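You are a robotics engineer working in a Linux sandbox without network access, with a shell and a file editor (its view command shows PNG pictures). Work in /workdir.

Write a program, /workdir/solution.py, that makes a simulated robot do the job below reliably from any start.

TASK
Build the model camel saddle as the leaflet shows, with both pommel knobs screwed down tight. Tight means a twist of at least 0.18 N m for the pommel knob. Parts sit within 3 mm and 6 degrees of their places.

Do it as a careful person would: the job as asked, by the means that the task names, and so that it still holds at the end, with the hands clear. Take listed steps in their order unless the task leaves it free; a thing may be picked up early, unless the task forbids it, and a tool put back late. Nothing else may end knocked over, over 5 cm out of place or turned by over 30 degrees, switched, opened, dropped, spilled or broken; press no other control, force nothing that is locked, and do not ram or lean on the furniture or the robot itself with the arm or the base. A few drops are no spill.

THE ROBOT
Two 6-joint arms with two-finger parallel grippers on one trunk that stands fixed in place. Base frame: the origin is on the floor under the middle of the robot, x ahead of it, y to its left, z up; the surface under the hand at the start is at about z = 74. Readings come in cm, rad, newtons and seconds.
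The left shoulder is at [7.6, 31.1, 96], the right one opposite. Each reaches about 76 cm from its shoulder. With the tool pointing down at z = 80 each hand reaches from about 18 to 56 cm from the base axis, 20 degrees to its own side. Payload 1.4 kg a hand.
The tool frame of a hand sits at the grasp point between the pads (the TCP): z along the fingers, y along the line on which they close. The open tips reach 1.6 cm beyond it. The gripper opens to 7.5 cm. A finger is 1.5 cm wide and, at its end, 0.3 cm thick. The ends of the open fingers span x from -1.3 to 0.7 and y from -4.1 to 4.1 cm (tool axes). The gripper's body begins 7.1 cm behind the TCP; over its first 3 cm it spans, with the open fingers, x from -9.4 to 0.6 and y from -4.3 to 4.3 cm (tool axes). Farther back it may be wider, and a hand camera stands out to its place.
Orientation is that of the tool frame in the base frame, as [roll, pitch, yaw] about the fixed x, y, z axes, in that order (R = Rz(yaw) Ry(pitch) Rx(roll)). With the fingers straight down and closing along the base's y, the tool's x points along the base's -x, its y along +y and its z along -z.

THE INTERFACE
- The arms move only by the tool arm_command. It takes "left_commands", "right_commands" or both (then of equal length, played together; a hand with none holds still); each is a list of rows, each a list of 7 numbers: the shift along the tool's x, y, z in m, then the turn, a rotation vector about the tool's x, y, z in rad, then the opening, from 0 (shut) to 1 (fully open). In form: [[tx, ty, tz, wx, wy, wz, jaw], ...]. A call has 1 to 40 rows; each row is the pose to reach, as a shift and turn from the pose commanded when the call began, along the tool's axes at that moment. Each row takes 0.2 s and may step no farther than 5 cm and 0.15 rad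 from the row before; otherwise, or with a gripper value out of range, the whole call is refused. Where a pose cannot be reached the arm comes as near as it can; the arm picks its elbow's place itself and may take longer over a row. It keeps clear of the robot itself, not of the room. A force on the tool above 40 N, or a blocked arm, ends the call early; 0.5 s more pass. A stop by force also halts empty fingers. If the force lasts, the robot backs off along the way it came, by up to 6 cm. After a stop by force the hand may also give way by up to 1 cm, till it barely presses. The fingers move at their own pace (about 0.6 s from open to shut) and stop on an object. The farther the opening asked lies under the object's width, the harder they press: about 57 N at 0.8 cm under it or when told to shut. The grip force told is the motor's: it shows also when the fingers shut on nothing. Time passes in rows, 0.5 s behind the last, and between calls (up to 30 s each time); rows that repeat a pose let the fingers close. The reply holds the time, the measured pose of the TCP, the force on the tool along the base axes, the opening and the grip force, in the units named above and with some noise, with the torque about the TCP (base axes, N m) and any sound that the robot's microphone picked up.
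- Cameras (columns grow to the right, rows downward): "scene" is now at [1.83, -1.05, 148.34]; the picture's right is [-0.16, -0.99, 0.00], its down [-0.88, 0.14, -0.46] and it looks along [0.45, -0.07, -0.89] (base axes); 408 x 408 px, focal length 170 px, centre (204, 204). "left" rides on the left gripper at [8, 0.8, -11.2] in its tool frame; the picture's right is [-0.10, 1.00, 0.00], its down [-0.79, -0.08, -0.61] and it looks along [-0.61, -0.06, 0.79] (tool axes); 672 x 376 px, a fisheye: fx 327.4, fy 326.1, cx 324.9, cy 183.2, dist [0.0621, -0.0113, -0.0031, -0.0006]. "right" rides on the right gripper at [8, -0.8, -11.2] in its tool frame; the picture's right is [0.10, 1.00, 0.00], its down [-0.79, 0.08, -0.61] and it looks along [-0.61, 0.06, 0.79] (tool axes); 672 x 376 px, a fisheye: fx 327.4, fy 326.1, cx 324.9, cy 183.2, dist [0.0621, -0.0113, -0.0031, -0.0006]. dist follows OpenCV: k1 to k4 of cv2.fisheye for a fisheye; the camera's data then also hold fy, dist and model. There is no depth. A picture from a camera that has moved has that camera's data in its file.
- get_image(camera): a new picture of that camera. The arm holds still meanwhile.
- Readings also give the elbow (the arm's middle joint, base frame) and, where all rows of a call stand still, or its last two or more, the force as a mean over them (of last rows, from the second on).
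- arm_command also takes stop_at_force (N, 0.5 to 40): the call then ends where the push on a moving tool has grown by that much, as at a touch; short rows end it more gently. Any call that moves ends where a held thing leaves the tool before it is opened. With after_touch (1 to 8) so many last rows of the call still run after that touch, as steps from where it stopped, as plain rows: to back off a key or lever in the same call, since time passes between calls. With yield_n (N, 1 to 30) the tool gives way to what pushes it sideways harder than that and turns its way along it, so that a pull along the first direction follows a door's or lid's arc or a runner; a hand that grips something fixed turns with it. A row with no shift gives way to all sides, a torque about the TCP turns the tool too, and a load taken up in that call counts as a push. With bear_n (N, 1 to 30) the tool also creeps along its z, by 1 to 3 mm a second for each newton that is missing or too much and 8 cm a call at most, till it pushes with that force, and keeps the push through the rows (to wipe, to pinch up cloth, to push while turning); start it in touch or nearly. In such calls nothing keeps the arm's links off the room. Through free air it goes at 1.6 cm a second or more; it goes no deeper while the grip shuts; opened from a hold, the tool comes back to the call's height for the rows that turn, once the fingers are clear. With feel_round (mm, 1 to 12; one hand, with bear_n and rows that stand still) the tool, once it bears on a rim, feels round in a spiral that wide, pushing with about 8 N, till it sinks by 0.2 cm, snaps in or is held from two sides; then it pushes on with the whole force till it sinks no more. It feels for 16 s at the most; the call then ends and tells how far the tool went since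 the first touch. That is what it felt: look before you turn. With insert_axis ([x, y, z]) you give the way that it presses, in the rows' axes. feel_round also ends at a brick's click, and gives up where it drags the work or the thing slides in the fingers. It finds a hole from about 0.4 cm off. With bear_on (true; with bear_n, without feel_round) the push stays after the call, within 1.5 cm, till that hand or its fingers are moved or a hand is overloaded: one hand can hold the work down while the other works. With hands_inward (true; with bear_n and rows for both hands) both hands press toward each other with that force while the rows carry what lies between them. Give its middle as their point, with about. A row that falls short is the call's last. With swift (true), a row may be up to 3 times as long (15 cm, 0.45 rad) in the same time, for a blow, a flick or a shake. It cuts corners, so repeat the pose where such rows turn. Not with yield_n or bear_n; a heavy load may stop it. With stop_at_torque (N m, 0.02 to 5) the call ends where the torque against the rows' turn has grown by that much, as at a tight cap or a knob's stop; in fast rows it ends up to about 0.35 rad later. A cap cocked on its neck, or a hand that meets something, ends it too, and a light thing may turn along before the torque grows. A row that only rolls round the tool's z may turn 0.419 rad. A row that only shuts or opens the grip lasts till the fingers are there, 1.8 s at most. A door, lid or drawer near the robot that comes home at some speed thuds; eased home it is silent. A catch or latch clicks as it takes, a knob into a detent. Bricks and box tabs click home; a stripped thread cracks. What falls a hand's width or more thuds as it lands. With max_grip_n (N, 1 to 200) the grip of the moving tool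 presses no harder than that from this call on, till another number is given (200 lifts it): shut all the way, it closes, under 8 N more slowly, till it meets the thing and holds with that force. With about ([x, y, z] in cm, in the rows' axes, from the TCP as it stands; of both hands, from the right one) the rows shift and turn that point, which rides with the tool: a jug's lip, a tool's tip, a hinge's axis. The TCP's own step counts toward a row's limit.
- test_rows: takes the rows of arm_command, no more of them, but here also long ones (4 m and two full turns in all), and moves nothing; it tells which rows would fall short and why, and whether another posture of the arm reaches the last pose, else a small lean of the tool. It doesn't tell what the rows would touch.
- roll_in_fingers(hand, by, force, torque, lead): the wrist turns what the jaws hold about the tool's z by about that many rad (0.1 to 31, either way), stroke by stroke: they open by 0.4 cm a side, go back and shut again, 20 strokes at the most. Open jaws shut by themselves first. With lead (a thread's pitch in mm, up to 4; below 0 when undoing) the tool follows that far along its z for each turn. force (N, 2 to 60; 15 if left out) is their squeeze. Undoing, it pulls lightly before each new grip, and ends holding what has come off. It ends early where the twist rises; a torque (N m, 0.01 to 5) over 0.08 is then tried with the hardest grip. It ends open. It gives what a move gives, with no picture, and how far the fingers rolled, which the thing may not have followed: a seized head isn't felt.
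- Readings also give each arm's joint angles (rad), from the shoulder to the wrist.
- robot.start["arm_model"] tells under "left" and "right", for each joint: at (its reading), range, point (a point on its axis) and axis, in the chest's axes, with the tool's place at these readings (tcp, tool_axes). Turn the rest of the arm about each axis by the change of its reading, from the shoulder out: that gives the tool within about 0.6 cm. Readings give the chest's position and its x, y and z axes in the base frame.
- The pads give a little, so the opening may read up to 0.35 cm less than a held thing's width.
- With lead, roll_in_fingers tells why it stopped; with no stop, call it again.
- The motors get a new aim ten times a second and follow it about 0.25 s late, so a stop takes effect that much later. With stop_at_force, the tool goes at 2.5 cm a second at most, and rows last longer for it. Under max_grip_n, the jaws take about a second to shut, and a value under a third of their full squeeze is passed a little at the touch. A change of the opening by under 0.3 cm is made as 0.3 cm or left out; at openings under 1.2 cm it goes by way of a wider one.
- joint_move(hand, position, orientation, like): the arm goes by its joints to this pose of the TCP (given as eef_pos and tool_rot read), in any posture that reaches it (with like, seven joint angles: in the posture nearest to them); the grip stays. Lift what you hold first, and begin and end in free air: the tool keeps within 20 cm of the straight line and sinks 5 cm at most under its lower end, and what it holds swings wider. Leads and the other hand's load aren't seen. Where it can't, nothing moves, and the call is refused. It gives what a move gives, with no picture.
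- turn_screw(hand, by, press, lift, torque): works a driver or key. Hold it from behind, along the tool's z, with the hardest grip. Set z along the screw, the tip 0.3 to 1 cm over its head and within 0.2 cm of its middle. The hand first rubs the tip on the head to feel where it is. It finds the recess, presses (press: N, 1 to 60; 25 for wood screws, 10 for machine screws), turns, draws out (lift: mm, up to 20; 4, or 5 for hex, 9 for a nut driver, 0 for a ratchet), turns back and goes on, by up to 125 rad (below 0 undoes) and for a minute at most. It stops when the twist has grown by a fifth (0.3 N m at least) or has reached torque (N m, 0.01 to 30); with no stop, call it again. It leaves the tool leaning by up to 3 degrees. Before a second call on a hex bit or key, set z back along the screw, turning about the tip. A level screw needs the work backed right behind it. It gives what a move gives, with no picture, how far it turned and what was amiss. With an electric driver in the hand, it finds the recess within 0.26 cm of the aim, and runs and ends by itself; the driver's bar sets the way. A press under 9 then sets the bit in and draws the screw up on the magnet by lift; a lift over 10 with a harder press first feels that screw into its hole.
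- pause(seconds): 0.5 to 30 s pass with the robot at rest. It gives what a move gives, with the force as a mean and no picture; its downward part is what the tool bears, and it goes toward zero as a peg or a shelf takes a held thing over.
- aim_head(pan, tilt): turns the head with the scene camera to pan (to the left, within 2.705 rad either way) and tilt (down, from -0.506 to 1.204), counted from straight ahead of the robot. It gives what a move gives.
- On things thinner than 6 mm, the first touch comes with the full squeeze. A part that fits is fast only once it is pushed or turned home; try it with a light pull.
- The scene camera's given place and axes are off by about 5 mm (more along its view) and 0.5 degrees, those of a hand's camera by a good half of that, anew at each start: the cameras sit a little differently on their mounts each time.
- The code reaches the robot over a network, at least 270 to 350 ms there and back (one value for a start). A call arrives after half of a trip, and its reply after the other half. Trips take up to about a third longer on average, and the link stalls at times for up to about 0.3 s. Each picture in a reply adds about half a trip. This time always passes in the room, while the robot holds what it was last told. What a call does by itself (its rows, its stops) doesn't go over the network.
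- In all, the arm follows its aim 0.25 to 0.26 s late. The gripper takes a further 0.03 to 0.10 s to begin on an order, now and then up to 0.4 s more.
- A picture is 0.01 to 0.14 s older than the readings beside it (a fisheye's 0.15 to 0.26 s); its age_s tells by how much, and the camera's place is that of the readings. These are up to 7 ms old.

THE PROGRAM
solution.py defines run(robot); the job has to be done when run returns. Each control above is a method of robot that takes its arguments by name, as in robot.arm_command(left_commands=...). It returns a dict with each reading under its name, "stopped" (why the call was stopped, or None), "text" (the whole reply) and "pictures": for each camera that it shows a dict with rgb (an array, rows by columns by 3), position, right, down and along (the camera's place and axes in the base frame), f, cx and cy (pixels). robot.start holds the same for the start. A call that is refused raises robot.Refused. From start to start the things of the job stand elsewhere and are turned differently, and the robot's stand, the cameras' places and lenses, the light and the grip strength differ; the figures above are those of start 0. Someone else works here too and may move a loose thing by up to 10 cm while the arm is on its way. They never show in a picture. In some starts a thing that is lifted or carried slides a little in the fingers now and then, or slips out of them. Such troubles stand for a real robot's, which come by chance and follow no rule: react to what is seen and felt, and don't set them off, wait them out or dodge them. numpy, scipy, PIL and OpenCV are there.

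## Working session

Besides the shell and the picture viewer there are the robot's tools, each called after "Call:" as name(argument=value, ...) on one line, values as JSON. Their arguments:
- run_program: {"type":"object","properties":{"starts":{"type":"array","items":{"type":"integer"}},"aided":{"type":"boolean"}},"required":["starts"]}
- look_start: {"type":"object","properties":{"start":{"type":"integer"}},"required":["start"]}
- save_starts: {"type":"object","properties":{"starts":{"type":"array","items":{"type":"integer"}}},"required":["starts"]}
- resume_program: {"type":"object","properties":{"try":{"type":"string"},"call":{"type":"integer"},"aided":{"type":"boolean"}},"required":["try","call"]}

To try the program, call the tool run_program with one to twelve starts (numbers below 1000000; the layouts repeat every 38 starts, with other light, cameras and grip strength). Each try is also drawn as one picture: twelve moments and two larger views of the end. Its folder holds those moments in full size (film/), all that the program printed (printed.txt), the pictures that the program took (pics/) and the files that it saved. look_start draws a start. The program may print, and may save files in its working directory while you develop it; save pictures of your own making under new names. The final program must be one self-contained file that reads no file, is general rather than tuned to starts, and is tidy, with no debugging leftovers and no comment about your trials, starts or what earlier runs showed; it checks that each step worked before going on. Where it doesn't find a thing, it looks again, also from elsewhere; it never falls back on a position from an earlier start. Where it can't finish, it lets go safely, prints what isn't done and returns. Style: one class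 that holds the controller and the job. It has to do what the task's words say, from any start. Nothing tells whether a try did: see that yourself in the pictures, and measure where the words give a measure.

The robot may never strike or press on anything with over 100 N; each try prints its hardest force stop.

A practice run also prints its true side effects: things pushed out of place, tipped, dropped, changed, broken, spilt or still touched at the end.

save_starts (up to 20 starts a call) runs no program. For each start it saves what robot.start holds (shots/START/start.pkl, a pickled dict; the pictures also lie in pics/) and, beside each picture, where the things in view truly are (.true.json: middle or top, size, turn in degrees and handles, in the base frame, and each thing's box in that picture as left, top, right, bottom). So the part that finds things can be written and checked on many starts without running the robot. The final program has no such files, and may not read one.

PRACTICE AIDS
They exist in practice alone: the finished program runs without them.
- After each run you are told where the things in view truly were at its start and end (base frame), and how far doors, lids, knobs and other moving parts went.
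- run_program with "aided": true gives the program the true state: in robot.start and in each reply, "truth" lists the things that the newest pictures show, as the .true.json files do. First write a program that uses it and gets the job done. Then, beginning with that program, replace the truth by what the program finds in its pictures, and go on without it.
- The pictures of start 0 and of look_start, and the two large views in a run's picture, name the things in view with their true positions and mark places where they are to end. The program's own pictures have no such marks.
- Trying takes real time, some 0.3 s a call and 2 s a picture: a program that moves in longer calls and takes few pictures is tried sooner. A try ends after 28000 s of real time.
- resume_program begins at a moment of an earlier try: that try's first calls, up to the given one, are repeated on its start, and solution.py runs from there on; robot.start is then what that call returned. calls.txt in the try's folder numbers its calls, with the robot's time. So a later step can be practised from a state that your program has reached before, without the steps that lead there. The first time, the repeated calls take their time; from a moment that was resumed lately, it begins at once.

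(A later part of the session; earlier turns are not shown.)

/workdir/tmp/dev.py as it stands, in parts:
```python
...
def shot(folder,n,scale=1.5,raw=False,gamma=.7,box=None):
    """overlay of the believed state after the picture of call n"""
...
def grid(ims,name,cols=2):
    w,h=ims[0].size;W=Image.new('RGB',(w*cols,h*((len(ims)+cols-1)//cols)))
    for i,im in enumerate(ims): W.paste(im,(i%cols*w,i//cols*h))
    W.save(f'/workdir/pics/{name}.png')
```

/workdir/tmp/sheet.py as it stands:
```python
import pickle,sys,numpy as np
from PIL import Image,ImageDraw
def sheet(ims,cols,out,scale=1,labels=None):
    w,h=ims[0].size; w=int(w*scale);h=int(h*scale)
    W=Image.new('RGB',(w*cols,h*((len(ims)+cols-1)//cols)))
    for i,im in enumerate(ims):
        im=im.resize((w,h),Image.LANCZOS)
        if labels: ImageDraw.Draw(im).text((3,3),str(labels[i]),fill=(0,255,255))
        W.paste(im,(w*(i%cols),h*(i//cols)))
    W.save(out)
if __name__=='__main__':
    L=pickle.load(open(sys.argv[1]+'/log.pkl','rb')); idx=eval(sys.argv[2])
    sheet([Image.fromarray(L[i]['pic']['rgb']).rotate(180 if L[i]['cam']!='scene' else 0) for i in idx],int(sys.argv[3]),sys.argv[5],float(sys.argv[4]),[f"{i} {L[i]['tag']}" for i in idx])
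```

```bash
cd /workdir && cat src/6_find.py; cat tmp/devjob.py; cat tmp/dev.py; cat tmp/brief.sh
```

```text
# ---------------------------------------------------------------- finding things


def table_grid(step, xs=(14, 100), ys=(-80, 80)):
    return np.stack(np.meshgrid(np.arange(*xs, step), np.arange(*ys, step), TABLE), -1).reshape(-1, 3)


def pixels_of(view, points):
    return project(view, apply(inv(view.T), points))


def tint_of(view):
    """How dark, how red and how yellow each pixel is beside the table."""
    pixels = pixels_of(view, table_grid(1, (22, 66), (-44, 44)))
    samples = np.vstack([lookup(view.colours, pixels[usable(view, pixels)]), view.colours[::60, ::60].reshape(-1, 3)])
    brightness = samples.sum(1)
    table = np.median(samples[brightness >= np.percentile(brightness, 55)], 0)
    red, green, blue = np.moveaxis(np.log((view.colours + 12) / (table + 12)), -1, 0).astype(np.float32)
    return -blue, red - green, green - blue


def likeness(tint, hue):
    """How much each pixel looks like a thing of that hue, from 0 to 1."""
    dark, red, yellow = tint
    if hue is None:
        return np.clip((0.5 - dark) * 5, 0, 1) * np.clip(-yellow * 15 - 0.3, 0, 1)
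    depth = np.maximum(dark, 0.4)
    miss = np.hypot(red / depth - hue[0], yellow / depth - hue[1]) / 0.12
    return np.clip((dark - 0.25) * 4, 0, 1) * (0.25 + 0.75 * np.exp(-0.5 * miss ** 2))


def find_table(view):
    """An upright prism on the table's outline: the hull of the largest patch of its colour."""
    points = table_grid(1, (5, 125), (-90, 90))
    pixels = pixels_of(view, points)
    dark, red, yellow = lookup(np.dstack(tint_of(view)), pixels).T
    glare = lookup(view.colours, pixels)[:, 1] > 240
    plain = usable(view, pixels) & (dark < 0.75) & (red < 0.17) & (yellow < 0.25) & ((yellow > -0.08) | glare)
    plain = cv2.morphologyEx(np.uint8(plain).reshape(180, 120), cv2.MORPH_OPEN, np.ones((3, 3), np.uint8))
    patches = cv2.connectedComponents(plain)[1].ravel()
    if not patches.any():
        raise RuntimeError("the table is not in view")
    top = points[patches == np.bincount(patches)[1:].argmax() + 1]
    return solid(np.vstack([top - 99 * UP, top + 99 * UP]))


def spots_on(table, step):
    """Places on the table where a thing may stand, also those in front that the robot hides from its head."""
    spots = table_grid(step)
    return spots[np.maximum(depth_in(table, spots), depth_in(table, spots + [6, 0, 0])) > 2]


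def colour_test(view, parts, others):
    """A function that tells, for shifts of a pose of the (kind, local pose) parts, how well the picture's colours fit.

    It returns the likeness within the parts' outline and the likeness just outside it.
    """
    tint = tint_of(view)
    known = covered(view, [(piece, inv(view.T) @ T) for form, T in others for piece in form.solids], 1)
    known |= ~usable(view, np.indices(view.size).T, 0)
    maps, samples = [], []
    for sort, local in parts:
        cloud = sort.form.cloud[sort.form.cloud[:, 2] > 0.9]
        maps.append(cv2.GaussianBlur(np.where(known, 0.2, likeness(tint, sort.hue)).astype(np.float32), (0, 0), 0.7))
        samples.append(apply(local, cloud[np.linspace(0, len(cloud) - 1, 100 // (len(parts) + 1)).astype(int)]))
    corners = np.vstack([apply(local, sort.form.hull.corners) for sort, local in parts])
    corners = corners[np.unique((corners @ unit(box([0, 0, 0], [2, 2, 2], 1).corners + 0.01).T).argmax(0))]
    directions = ring(1, 0, sides=12)[:, :2]
    anything = np.max(maps, 0)

    def test(T, shifts):
        inside = np.mean([lookup(image, pixels_of(view, apply(T, points) + shifts[:, None])).mean(1)
                          for image, points in zip(maps, samples)], 0)
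        pixels = pixels_of(view, apply(T, corners) + shifts[:, None])
        margin = 1 + 0.8 * view.focal[0] / norm(T[:3, 3] + shifts - view.T[:3, 3], axis=1)
        rim = np.take_along_axis(pixels, (pixels @ directions.T).argmax(1)[..., None], 1) + margin[:, None, None] * directions
        rim = np.hstack([rim + share * (np.roll(rim, 1, 1) - rim) for share in (0.25, 0.75)])
        return inside, lookup(anything, rim).mean(1)

    return test


def find(view, parts, spots, others):
    """The best pose of the (kind, local pose) parts on one of the spots of the table, or None.

    Colours propose poses; each is then fitted to the picture's edges and has to stand that test.
    """
    main = parts[0][0]
    spots = spots[usable(view, pixels_of(view, spots + 1.5 * UP), -30)]
    if not len(spots):
        return None
    test = colour_test(view, parts, others)
    even = main is not LEAFLET and norm(sum(local[:2, 3] for _, local in parts)) < 2
    period = np.pi if even else 2 * np.pi
    angles = np.zeros(1) if main.round else np.arange(0, period - 0.01, rad(10))
    scores = np.array([np.subtract(*test(pose(R=rz(angle)), spots)) for angle in angles])
    if main is LEAFLET:
        scores[np.stack([np.sin(angles), -np.cos(angles)], 1) @ unit(view.T[:2, 3] - spots[:, :2]).T < 0.5] = 0
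    span = freedom(1, 1, 0, 0, 0, 0 if main.round else 0.1)
    best, best_grade = None, 0.0
    for _ in range(12):
        i, j = np.unravel_index(scores.argmax(), scores.shape)
        if scores[i, j] < 0.15:
            break
        scores[np.ix_(np.abs(wrap(angles - angles[i], period)) < 0.2, norm(spots - spots[j], axis=1) < 2)] = 0
        T = pose(spots[j], rz(angles[i]))
        reach = int(np.clip(1.5 * view.focal[0] / norm(view.T[:3, 3] - spots[j]), 4, 16))
        movers = [(sort.form, T @ local, adjoint(inv(local)) @ span) for sort, local in parts]
        fit = fit_edges(view, movers, 0 * span, others, (reach, reach * 2 // 3, 3, 2))
        T = T @ twist(span @ fit.state)
        match = np.subtract(*test(T, np.zeros((1, 3))))[0]
        grade = fit.share + fit.worst + match
        alone = all(norm((T - other)[:3, 3]) > 3.2 for _, other in others)
        if alone and fit.amount > (8 if main.round else 15) and fit.share > 0.5 and fit.worst > 0.4 and match > 0.22:
            if grade > best_grade:
                best, best_grade = T, grade
    return best
import pickle, time, traceback
np.set_printoptions(precision=2, suppress=True, linewidth=200)
NAMES = {'saddle frame': FRAME, 'arch rack': ARCH_RACK, 'lattice rack': LATTICE_RACK, 'saddle seat': SEAT, 'pommel collar': COLLAR,
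         'pommel knob': KNOB, 'side lattice': LATTICE, 'saddle arch': ARCH, 'leaflet': LEAFLET}
def truthT(t): return pose([t['centre'][0], t['centre'][1], t['foot_top_z'][0]], rz(rad(t['yaw'])))
def six(T): return untwist(T) * [1, 1, 1, 57.3, 57.3, 57.3]
NOTES = open('notes.txt' if 'KIND_DEV' not in globals() else '/dev/null', 'w')
class Tap:
    def __init__(s, robot): s.r = robot; s.n = 0; s.start = robot.start; s.Refused = robot.Refused; s.last = robot.start; s.truth = robot.start.get('truth', [])
    def __getattr__(s, name):
        def f(**kw):
            r = getattr(s.r, name)(**kw); s.n += 1; s.last = r
            if r.get('truth'): s.truth = r['truth']
            return r
        return f
class Dev(SaddleBuilder):
    def __init__(s, robot):
        s.log = []; s.depth = 0; R = Tap(robot)
        if 'left' not in R.start.get('pictures', {}) or 'right' not in R.start['pictures']:
            R.start = dict(R.pause(seconds=1)); R.start['pictures'] = {}; R.start['truth'] = []
            for c in ('left', 'right', 'scene'):
                r = R.get_image(camera=c); R.start['pictures'].update(r['pictures']); R.start['truth'] += r.get('truth') or []
        super().__init__(R)
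    def p(s, *a): print(f'[{s.robot.n}]', *a, file=NOTES, flush=True)
    def snap(s):
        return dict(arms=[dict(vars(a), load=None if a.load is None else s.things.index(a.load)) for a in s.arms],
                    things=[dict(vars(t), tag=None, found=None, kind=t.kind.name, base=None if t.base is None else s.things.index(t.base)) for t in s.things])
    def send(s, arm, path, *a, **o):
        r = super().send(arm, path, *a, **o); poses = [tool_of(arm.side, path[-1])]
        odd = {k: v for k, v in r.items() if v and not k.startswith(('left_', 'right_', 'chest', 'head', 'time', 'text', 'truth', 'pictures')) and 'allow' not in k}
        s.log.append(dict(n=s.robot.n, what='send', arm=arm.name, goal=poses[-1], read=arm.read, aim=arm.aim, touch=bool(a and a[0] or o.get('touch')), last=path[-1] - path[max(len(path) - 6, 0)], force=r[arm.name + '_contact_force']))
        if VERBOSE > 2 or odd and not o.get("stop_at_torque"): s.p('  send', arm.name, len(poses), 'miss', six(pose(-poses[-1][:3, 3]) @ arm.read @ pose(R=poses[-1][:3, :3].T)), 'F', r[arm.name + '_contact_force'], 'w', arm.width, odd or '')
        return r
    def picture(s, camera):
        v = super().picture(camera)
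        s.log.append(dict(n=s.robot.n, what='pic', cam=camera, truth=s.robot.last.get('truth'), **s.snap())); return v
    def match(s, view, things, search=0.):
        top = not s.depth; s.depth += 1; C = view.T; T0 = [t.T for t in things]; t0 = time.process_time()
        try: super().match(view, things, search)
        finally: s.depth -= 1
        if top:
            s.log.append(dict(n=s.robot.n, what='match', cam=view.T, **s.snap()))
            if VERBOSE > 1 or any(t.seen is False for t in things):
                s.p('  match', view.arm.name[0], 'cam', six(inv(C) @ view.T).round(1), ' '.join(f"{t.kind.name.replace(' ', '')[-7:]}{'' if t.seen else '!!'}:{t.found.share:.2f}/{t.found.worst:.2f}n{t.found.amount:.0f}d{norm((t.T - T)[:3, 3]):.1f}" for t, T in zip(things, T0) if t.seen is not None), f'{time.process_time() - t0:.1f}s')
    def held_error(s, a):
        """true place of the load less the believed one, in the load's axes, gauge taken from the nearest big thing"""
        s.bodies(); tr = s.robot.last.get('truth') or []; L = a.load
        c = [t for t in tr if NAMES.get(t['name']) is L.kind]
        ref = [(norm((o.T - L.T)[:2, 3]), o.T @ inv(min(truthT(t) @ o.kind.turns, key=lambda A: gap(A, o.T)[1]))) for o in s.standing() if not o.kind.round
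               for t in tr if NAMES.get(t['name']) is o.kind and norm((truthT(t) - o.T)[:3, 3]) < 2]
        if not c: return ''
        G = min(ref, key=lambda r: r[0])[1] if ref else np.eye(4)
        t = min(c, key=lambda t: norm((truthT(t) - L.T)[:3, 3])); C = L.kind.form.hull.middle
        return f"true-believed {apply(inv(L.T) @ G, t['centre']) - C} yaw {wrap(t['yaw'] - np.degrees(heading(inv(G) @ L.T)), 180) * (not L.kind.round):.1f} tilt {t['tilt']}/{np.degrees(np.arccos(min(L.T[2, 2], 1))):.1f}"
    def measure_hold(s, view):
        a = view.arm; H = a.hold; K = a.taken
        try: super().measure_hold(view)
        finally:
            f = s.last_fit
            if VERBOSE > 1 or norm((a.hold - H)[:3, 3]) > .25 or K is not a.taken: s.p('  hold' + '*' * (K is not a.taken), a.load.kind.name, f'{f.share:.2f} {f.worst:.2f} n{f.amount:.0f} c{f.cost:.0f}', six(inv(K) @ a.hold), s.held_error(a))
            s.log.append(dict(n=s.robot.n, what='hold', cam=view.T, **s.snap()))
    def come_down(s, arm, thing, goal, heights, *a):
        n = s.robot.n; super().come_down(arm, thing, goal, heights, *a); G = raised(goal(), heights[-1]); T = s.tool(arm)
        s.log.append(dict(n=s.robot.n, what='down', more=(s.robot.n - n) // 2 - len(heights), err=s.held_error(arm) if arm.load else ''))
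        if VERBOSE > 1 or (s.robot.n - n) // 2 - len(heights) > 2: s.p(' down', (s.robot.n - n) // 2 - len(heights), 'more; miss', T[:3, 3] - G[:3, 3], six(T @ inv(G))[3:], s.held_error(arm) if arm.load else '')
    def pick(s, plan, slot=None, errand=None):
        arm, thing, take = plan.arm, plan.thing, plan.take
        s.p('PICK', arm.name[0], thing.kind.name, thing.T[:2, 3].round(), 'at', take[:2, 3].round(1), 'pitch', round(np.degrees(np.arccos(-take[2, 2]))), 'yaw', round(np.degrees(heading(take @ pose(R=DOWN)))), f'cost {plan.cost:.1f}')
        super().pick(plan, slot, errand)
        if VERBOSE > 1: s.p(' picked w', arm.width, 'error', six(s.error_at(arm, arm.read)))
    def spot(s, view, thing, radius):
        was = thing.lost; T = thing.T; super().spot(view, thing, radius)
        if thing.T is not T:
            c = [norm((truthT(t) - thing.T)[:3, 3]) for t in s.robot.truth if NAMES.get(t['name']) is thing.kind]
            if VERBOSE > 1 or was < 99 or c and min(c) > 2: s.p('found', thing.kind.name, thing.T[:2, 3].round(1), view.arm and view.arm.name, 'moved', round(min(norm((T - thing.T)[:3, 3]), 99), 1), 'err', c and round(min(c), 1))
    def calibrate(s, arm):
        M = arm.mount
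        try: super().calibrate(arm)
        finally: s.p('calib', arm.name[0], six(inv(M) @ arm.mount)[:3], 'err', six(s.error_at(arm, arm.read)).round(1))
    def thread_holds(s, arm, post):
        r = super().thread_holds(arm, post); a, b, rise = s.last_fit
        s.p(f'  pull {r} stayed {a.share:.2f} lifted {b.share:.2f} n{a.amount:.0f} rise {rise:.2f}', [round(t['foot_top_z'][0] - TABLE, 1) for t in s.robot.truth if t['name'] in ('saddle arch', 'pommel knob')]); return r
    def survey(s):
        super().survey(); s.p('surveyed')
    def check_seat(s, view, thing):
        T = thing.T
        try: super().check_seat(view, thing)
        finally:
            f = s.last_fit; s.log.append(dict(n=s.robot.n, what='seat', kind=thing.kind.name, share=f.share, dz=(f.poses[0] - T)[2, 3]))
            if VERBOSE > 1 or f.share < .45 or abs((f.poses[0] - T)[2, 3]) > .2: s.p(f'  seat {f.share:.2f} dz {(f.poses[0] - T)[2, 3]:.2f}')
    def attempt(s, action, *a):
        def g(*a):
            try: action(*a)
            except Exception as x:
                s.p('TROUBLE', " < ".join(f"{f.name}:{f.lineno}" for f in traceback.extract_tb(x.__traceback__)[::-1][:9] if f.name not in ('g', 'work')).replace('SaddleBuilder', '')); raise
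        if action == s.retreat: return super().attempt(action, *a)
        return super().attempt(g, *a)
    def stroke(s, arm, start, axis, idle, careful):
        r = super().stroke(arm, start, axis, idle, careful)
        if VERBOSE > 1 or r[1] > .08: s.p('  stroke', np.array(r), 'idle', np.array([np.median(idle), np.std(idle[:60]), len(idle)]), 'lag', np.degrees(joints_of(arm.side, arm.aim) - s.joints(arm))[5].round(1))
        return r
    def set_down(s, arm, target):
        s.p('SET DOWN', target[:3, 3], round(np.degrees(heading(target)))); super().set_down(arm, target)
    def insert(s, arm, base, local):
        n = len([e for e in s.log if e['what'] == 'down']); k = arm.load.kind
        super().insert(arm, base, local); D = [e for e in s.log if e['what'] == 'down'][n:]
        if k is not KNOB and len(D) > 1: s.p('INSERT tries', len(D), D[0]['err'])
    def show(s):
        tr = s.robot.truth; fr = [t for t in tr if t['name'] == 'saddle frame']
        if fr:
            B = inv(truthT(fr[0])); o = ''
            for t in tr:
                q = apply(B, [*t['centre'][:2], t['foot_top_z'][0]])
                if abs(q[0]) < 12 and abs(q[1]) < 8 and t is not fr[0]: o += f" {t['name'].split()[1]}{q} y{wrap(t['yaw'] - fr[0]['yaw'], 180):.0f} t{t['tilt']}"
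            s.p(' truth frame', fr[0]['centre'][:2], fr[0]['yaw'], o)
    def build(s):
        try: super().build()
        except Exception as x: s.p("FAILED", repr(x), " < ".join(f"{f.name}:{f.lineno}" for f in traceback.extract_tb(x.__traceback__)[::-1][:7]))
        finally: s.show(); pickle.dump(s.log, open('log.pkl', 'wb'))
def run(robot): Dev(robot).build()
VERBOSE = 1
import pickle,sys,time,json
from PIL import Image
import glob
for f in sorted(glob.glob('/workdir/src/[1-7]_*.py')): exec(compile(open(f).read(),f,'exec'))
sys.path.insert(0,'/workdir/tmp')
from sheet import sheet
np.set_printoptions(precision=2,suppress=True,linewidth=200)
def load(run):
    import glob
    return pickle.load(open(glob.glob(f'/workdir/runs/{run}*')[0]+'/log.pkl','rb'))
def overlay(view,bodies,scale=2,crop=None,others=(),pad=20):
    im=cv2.resize(view.rgb,None,fx=scale,fy=scale,interpolation=cv2.INTER_CUBIC);allp=[]
    for i,(f,T) in enumerate(bodies):
        e=visible_edges(view,f,T,[b for j,b in enumerate(bodies) if j!=i]+list(others),most=5000)
        for p,s in zip(e.pixels,e.sign):
            q=(p+.5)*scale-.5
            cv2.circle(im,(int(q[0]*16),int(q[1]*16)),14,(0,255,0) if s else (0,200,255),-1,cv2.LINE_AA,4)
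        allp.append(e.pixels)
    im=Image.fromarray(im)
    if crop:
        a=np.vstack(allp)
        if len(a):
            c=(a.min(0)+a.max(0))/2*scale; im=im.crop((int(c[0]-crop[0]/2),int(c[1]-crop[1]/2),int(c[0]-crop[0]/2)+crop[0],int(c[1]-crop[1]/2)+crop[1]))
    return im.rotate(180) if view.bend is not None else im
def truthT(t): return pose([t['centre'][0],t['centre'][1],t['foot_top_z'][0]],rz(rad(t['yaw'])))
def toolT(rd,h): return pose(rd[h+'_eef_pos'],Rotation.from_euler('xyz',rd[h+'_tool_rot']).as_matrix())
def zoom(view,u0,v0,w,h,scale):
    # crop of the raw (unrotated) picture with a pixel grid
    im=cv2.resize(view.rgb[v0:v0+h,u0:u0+w],None,fx=scale,fy=scale,interpolation=cv2.INTER_CUBIC)
    im=(255*(im/255.)**.7).astype(np.uint8)
    for u in range((u0//20+1)*20,u0+w,20):
        x=int((u-u0+.5)*scale);cv2.line(im,(x,0),(x,8),(0,255,255));cv2.putText(im,str(u),(x-12,20),0,.4,(0,255,255))
        for v in range((v0//20+1)*20,v0+h,20): cv2.circle(im,(x,int((v-v0+.5)*scale)),1,(0,255,255),-1)
    for v in range((v0//20+1)*20,v0+h,20):
        y=int((v-v0+.5)*scale);cv2.line(im,(0,y),(8,y),(0,255,255));cv2.putText(im,str(v),(10,y+4),0,.4,(0,255,255))
    return Image.fromarray(im)
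def crude_blind(v,h):
    pts=np.array([[0,0],[560,0],[572,90],[520,170],[442,242],[428,242],[436,80],[356,80],[356,50],[278,50],[278,226],[260,228],[148,86],[215,30],[215,0]])
    if h=='left': pts=np.array([[150,0],[117,86],[150,150],[257,244],[270,244],[256,92],[345,84],[345,46],[422,46],[424,230],[438,230],[558,88],[490,20],[490,0]])
    else: pts=pts[1:]
    m=np.zeros((376,672),np.uint8);cv2.fillPoly(m,[np.int32([671,375]-pts)],1)
    v.blind=cv2.dilate(m,np.ones((7,7),np.uint8))>0
def rectify(v,T,xs,ys,ppc=40):
    # picture on the plane z=0 of T
    X,Y=np.meshgrid(np.arange(xs[0],xs[1],1/ppc),np.arange(ys[1],ys[0],-1/ppc))
    px=project(v,apply(inv(v.T)@T,np.dstack([X,Y,0*X]))).astype(np.float32)
    im=cv2.remap(v.rgb,px,None,cv2.INTER_CUBIC);im=(255*(im/255.)**.65).astype(np.uint8)
    for x in range(int(np.ceil(xs[0])),int(xs[1])+1):
        cv2.putText(im,str(x),(int((x-xs[0])*ppc)-4,12),0,.4,(0,255,255))
        for y in range(int(np.ceil(ys[0])),int(ys[1])+1): cv2.circle(im,(int((x-xs[0])*ppc),int((ys[1]-y)*ppc)),1,(0,255,255),-1)
    for y in range(int(np.ceil(ys[0])),int(ys[1])+1): cv2.putText(im,str(y),(2,int((ys[1]-y)*ppc)+4),0,.4,(0,255,255))
    return Image.fromarray(im)
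KIND_DEV=1
exec(open('/workdir/tmp/devjob.py').read())
KIND={k.name:k for k in NAMES.values()}
def pics(folder):
    """picture log entries with views (stated camera pose)"""
    L=pickle.load(open(folder+'/log.pkl','rb'));P=[e for e in L if e['what']=='pic']
    files=[f for f in sorted(glob.glob(folder+'/pics/*.png'),key=lambda f:int(f.split('/')[-1].split('_')[0])) if not f.split('/')[-1].startswith('000')]
    assert len(files)>=len(P),(len(files),len(P))
    for e,f in zip(P,files[len(files)-len(P):]): e['file']=f;assert e['cam'] in f
    return L,P
def viewof(f):
    return make_view({**json.load(open(f[:-3]+'json')),'rgb':np.array(Image.open(f).convert('RGB'))})
def alltruth(P):
    out=[]
    for e in P:
        for t in e['truth'] or []:
            if t['name'] in NAMES and not any(o['name']==t['name'] and norm(np.subtract(o['centre'],t['centre']))<1 for o in out): out.append(t)
    return out
def state_at(L,n,what=None):
    return [e for e in L if e['n']==n and 'things' in e and (what is None or e['what']==what)][-1]
def shot(folder,n,scale=1.5,raw=False,gamma=.7,box=None):
    """overlay of the believed state after the picture of call n"""
    L,P=CACHE.setdefault(folder,None) or CACHE.__setitem__(folder,pics(folder)) or CACHE[folder]
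    e=[p for p in P if p['n']<=n][-1];v=viewof(e['file']);s=state_at(L,e['n'])
    if e['cam']!='scene':
        A=s['arms'][e['cam']=='right'];v.T=s['cam'] if not isinstance(s['cam'],str) else v.T;v.blind=hidden_by_hand(v,A['mount'],A['width'])
    v.rgb=(255*(v.rgb/255.)**gamma).astype(np.uint8)
    im=overlay(v,[] if raw else [(KIND[t['kind']].form,t['T']) for t in s['things']],scale)
    return im.crop([int(b*scale) for b in box]) if box else im
CACHE={}
def grid(ims,name,cols=2):
    w,h=ims[0].size;W=Image.new('RGB',(w*cols,h*((len(ims)+cols-1)//cols)))
    for i,im in enumerate(ims): W.paste(im,(i%cols*w,i//cols*h))
    W.save(f'/workdir/pics/{name}.png')
# brief notes of a run: picks, troubles, retries
grep -v "  match\|  hold \|^\[[0-9]*\]  down [0-2]\|picked w\|  stroke\|  seat 0.[5-9]\|SET DOWN\|surveyed\|None moved 99\|truth frame" runs/$1/notes.txt | cut -c1-${2:-130}
```

```bash
cd /workdir && awk -F'[][]' '$2>=690 && $2<=745' runs/028_start394/notes.txt | cut -c1-170; python3 - <<'E'
exec(open('tmp/dev.py').read())
f='runs/028_start394'
grid([shot(f,n,1.2) for n in (701,703,705,722)],'a',2)
E
```

```text
[695]   match l cam [ 0.  -0.1  0.1 -0.1  0.   0. ] frame:0.72/0.70n934d0.0 icerack:0.81/0.79n87d0.1 knob:0.84/0.81n42d0.1 0.1s
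[697]   match l cam [ 0.  -0.1 -0.   0.1  0.   0.1] frame:0.74/0.72n549d0.0 icerack:0.63/0.59n77d0.0 knob:0.71/0.66n49d0.0 0.1s
[699]   match l cam [ 0.1 -0.   0.   0.   0.1 -0. ] frame:0.75/0.72n504d0.0 icerack:0.58/0.54n74d0.1 knob:0.68/0.61n50d0.0 0.1s
[701]   match l cam [ 0. -0. -0. -0. -0. -0.] frame:0.76/0.74n421d0.0 icerack:0.60/0.55n63d0.0 knob:0.62/0.55n51d0.0 0.1s
[703]   match l cam [ 0.   0.  -0.   0.   0.  -0.1] frame:0.78/0.76n376d0.0 icerack:0.62/0.57n51d0.0 knob:0.47/0.42n53d0.0 0.1s
[705]   match l cam [ 0.  -0.  -0.  -0.  -0.1 -0. ] frame:0.81/0.79n332d0.0 icerack:0.69/0.60n47d0.0 knob!!:0.43/0.34n53d0.0 0.1s
[705]   match l cam [ 0.  0. -0.  0.  0.  0.] knob!!:0.42/0.34n53d0.0 0.1s
[705] TROUBLE look:1112 < come_down:1406 < come_down:1957 < reach_round:1418 < pick:1431 < pick:1963 < fetch:1809
[711]   match l cam [-0.   0.   0.  -0.  -0.1 -0.1] frame:0.75/0.73n727d0.0 icerack:0.79/0.77n109d0.1 0.1s
[711] found knob [28.3  0.6] left moved 0.0 err 0.4
[711] surveyed
[711] PICK l knob [28.  1.] at [0. 0.] pitch 0 yaw -45 cost 0.4
[714]   match l cam [-0.  -0.  -0.  -0.  -0.1 -0. ] frame:0.74/0.72n935d0.1 icerack:0.81/0.79n87d0.1 knob:0.82/0.78n42d0.1 0.1s
[716]   match l cam [ 0.1 -0.1  0.   0.  -0.   0.1] frame:0.74/0.71n561d0.0 icerack:0.60/0.57n76d0.1 knob:0.74/0.69n49d0.0 0.1s
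[718]   match l cam [ 0.   0.   0.  -0.   0.1 -0.1] frame:0.75/0.73n504d0.0 icerack:0.57/0.55n76d0.0 knob:0.71/0.64n50d0.0 0.1s
[720]   match l cam [ 0.1  0.  -0.   0.1  0.1 -0.1] frame:0.76/0.75n423d0.0 icerack:0.62/0.58n66d0.1 knob:0.57/0.56n52d0.0 0.1s
[722]   match l cam [ 0.  0. -0. -0.  0. -0.] frame:0.78/0.77n368d0.0 icerack:0.65/0.64n52d0.0 knob!!:0.46/0.42n52d0.0 0.2s
[722]   match l cam [-0.  0. -0.  0.  0.  0.] knob!!:0.46/0.42n52d0.0 0.1s
[722] TROUBLE look:1112 < come_down:1406 < come_down:1957 < reach_round:1418 < pick:1431 < pick:1963 < fetch:1809
[728]   match l cam [-0.   0.   0.  -0.  -0.1 -0.1] frame:0.76/0.74n765d0.0 icerack:0.80/0.78n107d0.1 0.2s
[728] found knob [28.3  0.6] left moved 0.0 err 0.4
[728] surveyed
[728] PICK l knob [28.  1.] at [0. 0.] pitch 0 yaw -45 cost 0.4
[731]   match l cam [-0.  -0.   0.  -0.1 -0.1 -0. ] frame:0.74/0.72n935d0.0 icerack:0.80/0.77n86d0.1 knob:0.83/0.82n42d0.1 0.2s
[733]   match l cam [ 0.  -0.   0.  -0.   0.1  0.1] frame:0.76/0.74n550d0.0 icerack:0.59/0.52n77d0.0 knob:0.73/0.69n50d0.0 0.1s
[735]   match l cam [ 0. -0.  0.  0.  0.  0.] frame:0.75/0.73n493d0.0 icerack:0.55/0.49n74d0.1 knob:0.68/0.62n50d0.0 0.1s
[737]   match l cam [ 0.   0.  -0.   0.1  0.1 -0. ] frame:0.76/0.75n413d0.0 icerack:0.55/0.51n63d0.0 knob:0.55/0.51n52d0.0 0.1s
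[739]   match l cam [ 0.   0.  -0.  -0.   0.1 -0. ] frame:0.78/0.77n363d0.0 icerack:0.60/0.54n51d0.0 knob:0.49/0.43n52d0.0 0.1s
[741]   match l cam [ 0.  -0.   0.  -0.1 -0.1 -0. ] frame:0.80/0.78n339d0.0 icerack:0.58/0.54n42d0.0 knob!!:0.40/0.33n52d0.0 0.1s
[741]   match l cam [ 0. -0. -0.  0. -0.  0.] knob!!:0.40/0.34n52d0.0 0.1s
[741] TROUBLE look:1112 < come_down:1406 < come_down:1957 < reach_round:1418 < pick:1431 < pick:1963 < fetch:1809
```

View /workdir/pics/a.png

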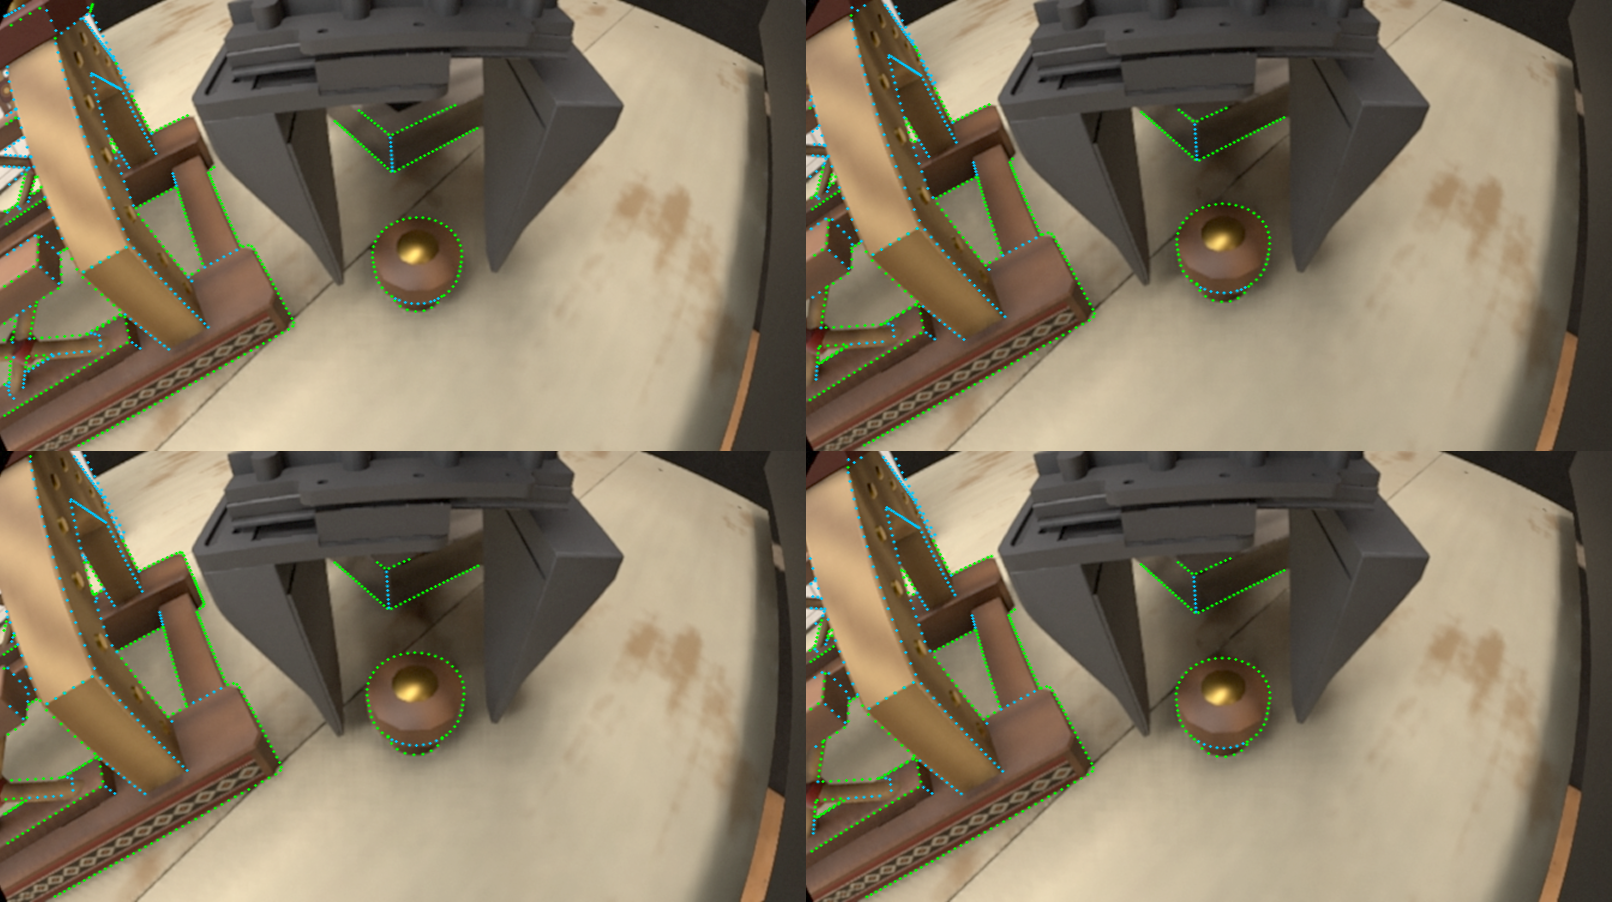

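```bash
cd /workdir && bash tmp/brief.sh 028_start393 150 | head -40; bash tmp/brief.sh 028_start388 150 | head -70
```

```text
[12] calib l [-0.04 -0.   -0.15] err [ 0.1  0.   0.1  0.5 -2.5 -2.1]
[23] calib r [ 0.02 -0.32 -0.25] err [-0.1  0.1  0.  -1.   1.4  2.8]
[28] found knob [50.6 15.8] left moved 99 err 0.6
[28] found collar [41.7 28. ] left moved 99 err 0.6
[28] found collar [39.1 22.3] left moved 99 err 0.7
[33] found knob [ 42.5 -17.4] right moved 99 err 0.6
[33] PICK l frame [37.  0.] at [0. 6.] pitch 0 yaw 180 cost 1.1
[66] PICK l side lattice [70. -0.] at [ 1.5 -0. ] pitch 60 yaw 180 cost 2.5
[106] PICK l side lattice [68. -6.] at [ 3.5 -0. ] pitch 60 yaw 180 cost 2.6
[144] PICK l arch [35. 34.] at [0. 0.] pitch 0 yaw 180 cost 0.2
[180] PICK l arch [30. 38.] at [0. 0.] pitch 15 yaw 180 cost 0.4
[218] PICK r seat [ 60. -14.] at [ 3. -0.] pitch 30 yaw 180 cost 1.8
[241] found knob [50.4 17. ] right moved 1.4 err 1.7
[259]  down 4 more; miss [0.07 0.09 0.33] [ 0.3  -0.28 -0.15] true-believed [-0.6   0.11 -0.53] yaw 1.1 tilt 1/0.4
[261]   hold* seat 0.71 0.71 n289 c4 [ 0.05 -0.04 -0.12 -0.14 -3.99 -0.14] true-believed [ 0.68  0.3  -0.49] yaw -0.3 tilt 1/1.1
[271]   hold* seat 0.56 0.52 n270 c4 [ 0.18 -0.01 -0.21 -0.07 -6.29  0.1 ] true-believed [ 0.73  0.29 -0.25] yaw -1.2 tilt 0/0.5
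[279]  down 4 more; miss [0.39 1.24 1.43] [ 4.11 -1.38  0.86] true-believed [-0.11 -0.13 -0.42] yaw -1.9 tilt 2/4.3
[282] TROUBLE measure_hold:1138 < measure_hold:1951 < lower:1476 < enters:1483 < insert:1490 < insert:2000 < deliver:1536
[289] TROUBLE measure_hold:1138 < measure_hold:1951 < approach:1392 < insert:1487 < insert:2000 < deliver:1536
[292] TROUBLE measure_hold:1138 < measure_hold:1951 < approach:1392 < insert:1487 < insert:2000 < deliver:1536
[295] TROUBLE measure_hold:1138 < measure_hold:1951 < set_down:1457 < set_down:1997 < put_away:1560 < deliver:1531
[300] TROUBLE measure_hold:1138 < measure_hold:1951 < set_down:1457 < set_down:1997 < put_away:1560 < deliver:1531
[305] TROUBLE measure_hold:1138 < measure_hold:1951 < set_down:1457 < set_down:1997 < put_away:1560 < deliver:1531
[309] TROUBLE measure_hold:1138 < measure_hold:1951 < set_down:1457 < set_down:1997 < put_away:1560
[313] TROUBLE measure_hold:1138 < measure_hold:1951 < set_down:1457 < set_down:1997 < put_away:1560
[319] TROUBLE measure_hold:1138 < measure_hold:1951 < set_down:1457 < set_down:1997 < put_away:1560
[14] calib l [-0.12  0.3  -0.14] err [-0.8  0.7 -0.1 -1.5 -2.   0.9]
[25] calib r [ 0.04 -0.13  0.1 ] err [-1.   0.5 -0.1 -1.2 -1.2 -0. ]
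[29] found collar [34.7 27.5] left moved 99 err 1.0
[33] found knob [ 53.5 -43.1] right moved 99 err 1.1
[42] found knob [ 58.9 -32.2] right moved 99 err 0.9
[121] TROUBLE survey:1256 < survey:1978
[172] found collar [19.7 18.2] right moved 99 err 0.9
[172] PICK l frame [41.  3.] at [-0. -6.] pitch 0 yaw 180 cost 1.1
[200] PICK r side lattice [ 43. -27.] at [-1.5  0. ] pitch 0 yaw 0 cost 0.2
[239] PICK r side lattice [ 49. -28.] at [-1.5  0. ] pitch 0 yaw 0 cost 0.3
[280] PICK l arch [48. 31.] at [0. 0.] pitch 0 yaw 0 cost 0.3
[321] PICK l arch [50. 25.] at [0. 0.] pitch 15 yaw 180 cost 0.7
[356] PICK r seat [ 31. -24.] at [ 3. -0.] pitch 10 yaw 180 cost 1.2
[398] PICK l collar [35. 27.] at [0. 0.] pitch 0 yaw 0 cost 0.7
[439] PICK r collar [20. 18.] at [0. 0.] pitch 0 yaw 0 cost 2.0
[446] TROUBLE look:1112 < approach:1387 < reach_round:1417 < pick:1431 < pick:1963 < fetch:1809
[461] found collar [19.7 18.1] right moved 0.1 err 0.9
[461] PICK r collar [20. 18.] at [0. 0.] pitch 0 yaw 0 cost 2.0
[464] TROUBLE look:1112 < approach:1387 < reach_round:1417 < pick:1431 < pick:1963 < fetch:1809
[477] TROUBLE survey:1256 < survey:1978
[568] TROUBLE survey:1256 < survey:1978
[629] TROUBLE survey:1256 < survey:1978
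[675] found collar [19.8 18.2] right moved 0.1 err 1.0
[675] PICK r collar [20. 18.] at [0. 0.] pitch 0 yaw 0 cost 3.8
[678] TROUBLE look:1112 < approach:1387 < reach_round:1417 < pick:1431 < pick:1963 < fetch:1809
[683] TROUBLE survey:1256 < survey:1978
[756] TROUBLE survey:1256 < survey:1978
[790] found collar [19.7 18. ] right moved 0.1 err 0.9
[790] PICK r collar [20. 18.] at [0. 0.] pitch 0 yaw 0 cost 6.1
[793] TROUBLE look:1112 < approach:1387 < reach_round:1417 < pick:1431 < pick:1963 < fetch:1809
```

```bash
cd /workdir && awk -F'[][]' '$2>=230 && $2<=290' runs/028_start393/notes.txt | cut -c1-150; python3 - <<'E'
exec(open('tmp/dev.py').read())
f='runs/028_start393'
grid([shot(f,n,1.1) for n in (238,241,259,261,279,282)],'a',2)
E
```

```text
[230]   match r cam [ 0.1  0.1 -0.1  0.  -0.2 -0.2] icerack:0.69/0.63n154d0.1 seat:0.73/0.69n337d0.1 0.1s
[232]   match r cam [ 0.  0. -0.  0. -0. -0.] icerack:0.69/0.62n150d0.0 seat:0.72/0.67n339d0.0 0.1s
[234]   match r cam [-0.  0.  0. -0. -0.  0.] icerack:0.70/0.61n147d0.1 seat:0.71/0.67n339d0.0 0.1s
[234]  down 0 more; miss [ 0.03 -0.08 -0.05] [-0.07  0.02  0.01] 
[238]   hold seat 0.68 0.64 n319 c0 [-0.02 -0.02  0.02 -0.04 -0.04 -0.02] true-believed [ 0.04  0.03 -0.06] yaw -0.0 tilt 0/0.5
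[238]  picked w 5.38 error [-0.05 -0.08  0.47  1.15  1.28  1.61]
[241]   match r cam [ 0.  0.  0. -0. -0.  0.] knob!!:0.38/0.28n26d0.0 0.4s
[241] found knob [50.4 17. ] right moved 1.4 err 1.7
[241]   hold seat 0.76 0.74 n295 c1 [-0.04  0.01  0.02  0.06  0.05 -0.22] true-believed [ 0.58  0.32 -0.59] yaw 0.7 tilt 1/0.8
[243]   match r cam [-0.  -0.1  0.   0.1  0.   0.1] frame!!:0.44/0.31n129d0.0 knob:0.92/0.91n30d0.1 0.5s
[243]   match r cam [-0.   0.  -0.1  0.1  0.1  0.1] frame:0.67/0.53n79d1.3 0.3s
[243]   hold seat 0.75 0.68 n291 c1 [-0.04 -0.    0.02  0.    0.07 -0.19] true-believed [-0.67  0.13 -0.53] yaw 0.8 tilt 1/0.8
[245]   match r cam [-0.  -0.  -0.  -0.   0.2 -0. ] frame:0.74/0.61n82d0.1 knob:0.87/0.80n31d0.1 0.1s
[245]   hold seat 0.75 0.68 n290 c1 [-0.04  0.    0.01  0.    0.07 -0.21] true-believed [-0.76  0.12 -0.6 ] yaw 1.2 tilt 0/0.5
[247]   match r cam [-0.1 -0.  -0.  -0.   0.   0.1] frame:0.72/0.43n100d0.0 knob:0.90/0.89n32d0.0 0.1s
[247]   hold seat 0.75 0.67 n288 c2 [-0.05 -0.01  0.01 -0.06  0.15 -0.17] true-believed [-0.72  0.15 -0.61] yaw 1.1 tilt 0/0.5
[249]   match r cam [ 0.   0.   0.1  0.2 -0.  -0.1] frame:0.67/0.42n91d0.0 knob:0.88/0.86n32d0.0 0.1s
[249]   hold seat 0.75 0.68 n290 c1 [-0.04 -0.01  0.02 -0.03  0.07 -0.1 ] true-believed [-0.69  0.18 -0.53] yaw 0.9 tilt 1/0.3
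[251]   match r cam [ 0.   0.   0.1 -0.   0.1  0. ] frame:0.66/0.46n81d0.0 knob:0.87/0.85n32d0.0 0.1s
[251]   hold seat 0.74 0.67 n289 c1 [-0.04 -0.01  0.02 -0.02  0.08 -0.11] true-believed [-0.72  0.09 -0.55] yaw 0.9 tilt 1/0.9
[253]   match r cam [-0.   0.   0.  -0.   0.1  0. ] frame:0.68/0.46n80d0.0 knob:0.92/0.90n32d0.1 0.1s
[255]   match r cam [-0.   0.1 -0.   0.  -0.1 -0.1] frame:0.61/0.42n102d0.0 knob:0.91/0.90n32d0.1 0.1s
[257]   match r cam [-0.  0. -0.  0. -0. -0.] frame:0.57/0.40n104d0.0 knob:0.92/0.91n32d0.0 0.1s
[259]   match r cam [-0.   0.   0.   0.1 -0.   0. ] frame:0.67/0.42n82d0.0 knob:0.92/0.92n32d0.0 0.1s
[259]  down 4 more; miss [0.07 0.09 0.33] [ 0.3  -0.28 -0.15] true-believed [-0.6   0.11 -0.53] yaw 1.1 tilt 1/0.4
[261]   match r cam [ 0.   0.   0.1 -0.1  0.1 -0. ] frame!!:0.56/0.21n72d0.0 knob:0.87/0.85n34d0.1 0.1s
[261]   match r cam [ 0.  -0.1  0.  -0.  -0.  -0.1] frame:0.51/0.39n89d0.5 0.3s
[261]   hold* seat 0.71 0.71 n289 c4 [ 0.05 -0.04 -0.12 -0.14 -3.99 -0.14] true-believed [ 0.68  0.3  -0.49] yaw -0.3 tilt 1/1.1
[265]   match r cam [ 0.  -0.1 -0.   0.1  0.   0.1] frame!!:0.48/0.37n79d0.0 knob:0.91/0.90n32d0.1 0.1s
[265]   match r cam [ 0.  -0.   0.   0.1 -0.  -0.1] frame:0.50/0.43n77d0.1 0.3s
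[265]   hold seat 0.72 0.71 n297 c0 [ 0.01 -0.01  0.   -0.06 -0.1   0.14] true-believed [ 0.66  0.31 -0.57] yaw -1.0 tilt 2/1.2
[267]   match r cam [-0.   0.   0.  -0.1  0.  -0. ] frame!!:0.51/0.29n47d0.0 knob:0.92/0.90n32d0.0 0.1s
[267]   match r cam [-0.  -0.2  0.1 -0.1 -0.  -0.1] frame:0.55/0.46n73d0.3 0.3s
[267]   hold seat 0.72 0.71 n295 c1 [ 0.03 -0.02 -0.03 -0.01 -1.01  0.12] true-believed [ 0.71  0.34 -0.35] yaw -0.5 tilt 2/1.7
[269]   match r cam [-0.   0.   0.1 -0.  -0.1 -0.1] frame:0.51/0.38n94d0.0 knob:0.85/0.80n33d0.1 0.1s
[269]   hold seat 0.65 0.61 n292 c4 [ 0.08 -0.02 -0.09  0.02 -2.68  0.14] true-believed [ 0.75  0.32 -0.21] yaw -1.0 tilt 1/0.9
[271]   match r cam [0.  0.  0.1 0.  0.  0. ] frame:0.68/0.53n81d0.0 knob:0.90/0.89n27d0.1 0.1s
[271]   hold* seat 0.56 0.52 n270 c4 [ 0.18 -0.01 -0.21 -0.07 -6.29  0.1 ] true-believed [ 0.73  0.29 -0.25] yaw -1.2 tilt 0/0.5
[273]   match r cam [-0.  -0.  -0.   0.   0.2 -0.1] frame:0.58/0.39n122d0.1 knob:0.95/0.95n16d0.1 0.1s
[275]   match r cam [-0.   0.   0.  -0.1  0.  -0.1] frame!!:0.60/0.37n115d0.0 knob:0.94/0.92n15d0.1 0.1s
[275]   match r cam [-0.   0.  -0.  -0.2 -0.   0.3] frame:0.55/0.47n117d1.1 0.3s
[277]   match r cam [ 0.  -0.   0.1 -0.  -0.2  0.1] frame:0.64/0.55n109d0.0 knob:0.96/0.96n15d0.0 0.1s
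[279]   match r cam [-0.  -0.   0.  -0.1 -0.1  0. ] frame:0.65/0.55n113d0.0 knob:0.95/0.94n15d0.1 0.1s
[279]  down 4 more; miss [0.39 1.24 1.43] [ 4.11 -1.38  0.86] true-believed [-0.11 -0.13 -0.42] yaw -1.9 tilt 2/4.3
[282]   match r cam [ 0.   0.  -0.  -0.1 -0.1  0. ] frame:0.69/0.56n110d0.1 knob:0.95/0.95n11d0.0 collar:0.78/0.70n8d0.6 0.1s
[282]   hold seat 0.21 0.21 n269 c1 [ 0.  0.  0.  0.  0. -0.] true-believed [-0.02 -0.14 -0.44] yaw -2.0 tilt 2/6.1
[282] TROUBLE measure_hold:1138 < measure_hold:1951 < lower:1476 < enters:1483 < insert:1490 < insert:2000 < deliver:1536
[289]   match r cam [ 0.  -0.3  0.   0.2 -0.   0.1] frame:0.75/0.70n115d0.1 knob:0.96/0.95n11d0.1 collar:0.92/0.90n10d0.2 0.1s
[289]   hold seat 0.19 0.19 n270 c1 [ 0.  0.  0.  0.  0. -0.] true-believed [-0.24 -0.21 -0.52] yaw -1.0 tilt 7/0.4
[289] TROUBLE measure_hold:1138 < measure_hold:1951 < approach:1392 < insert:1487 < insert:2000 < deliver:1536
```

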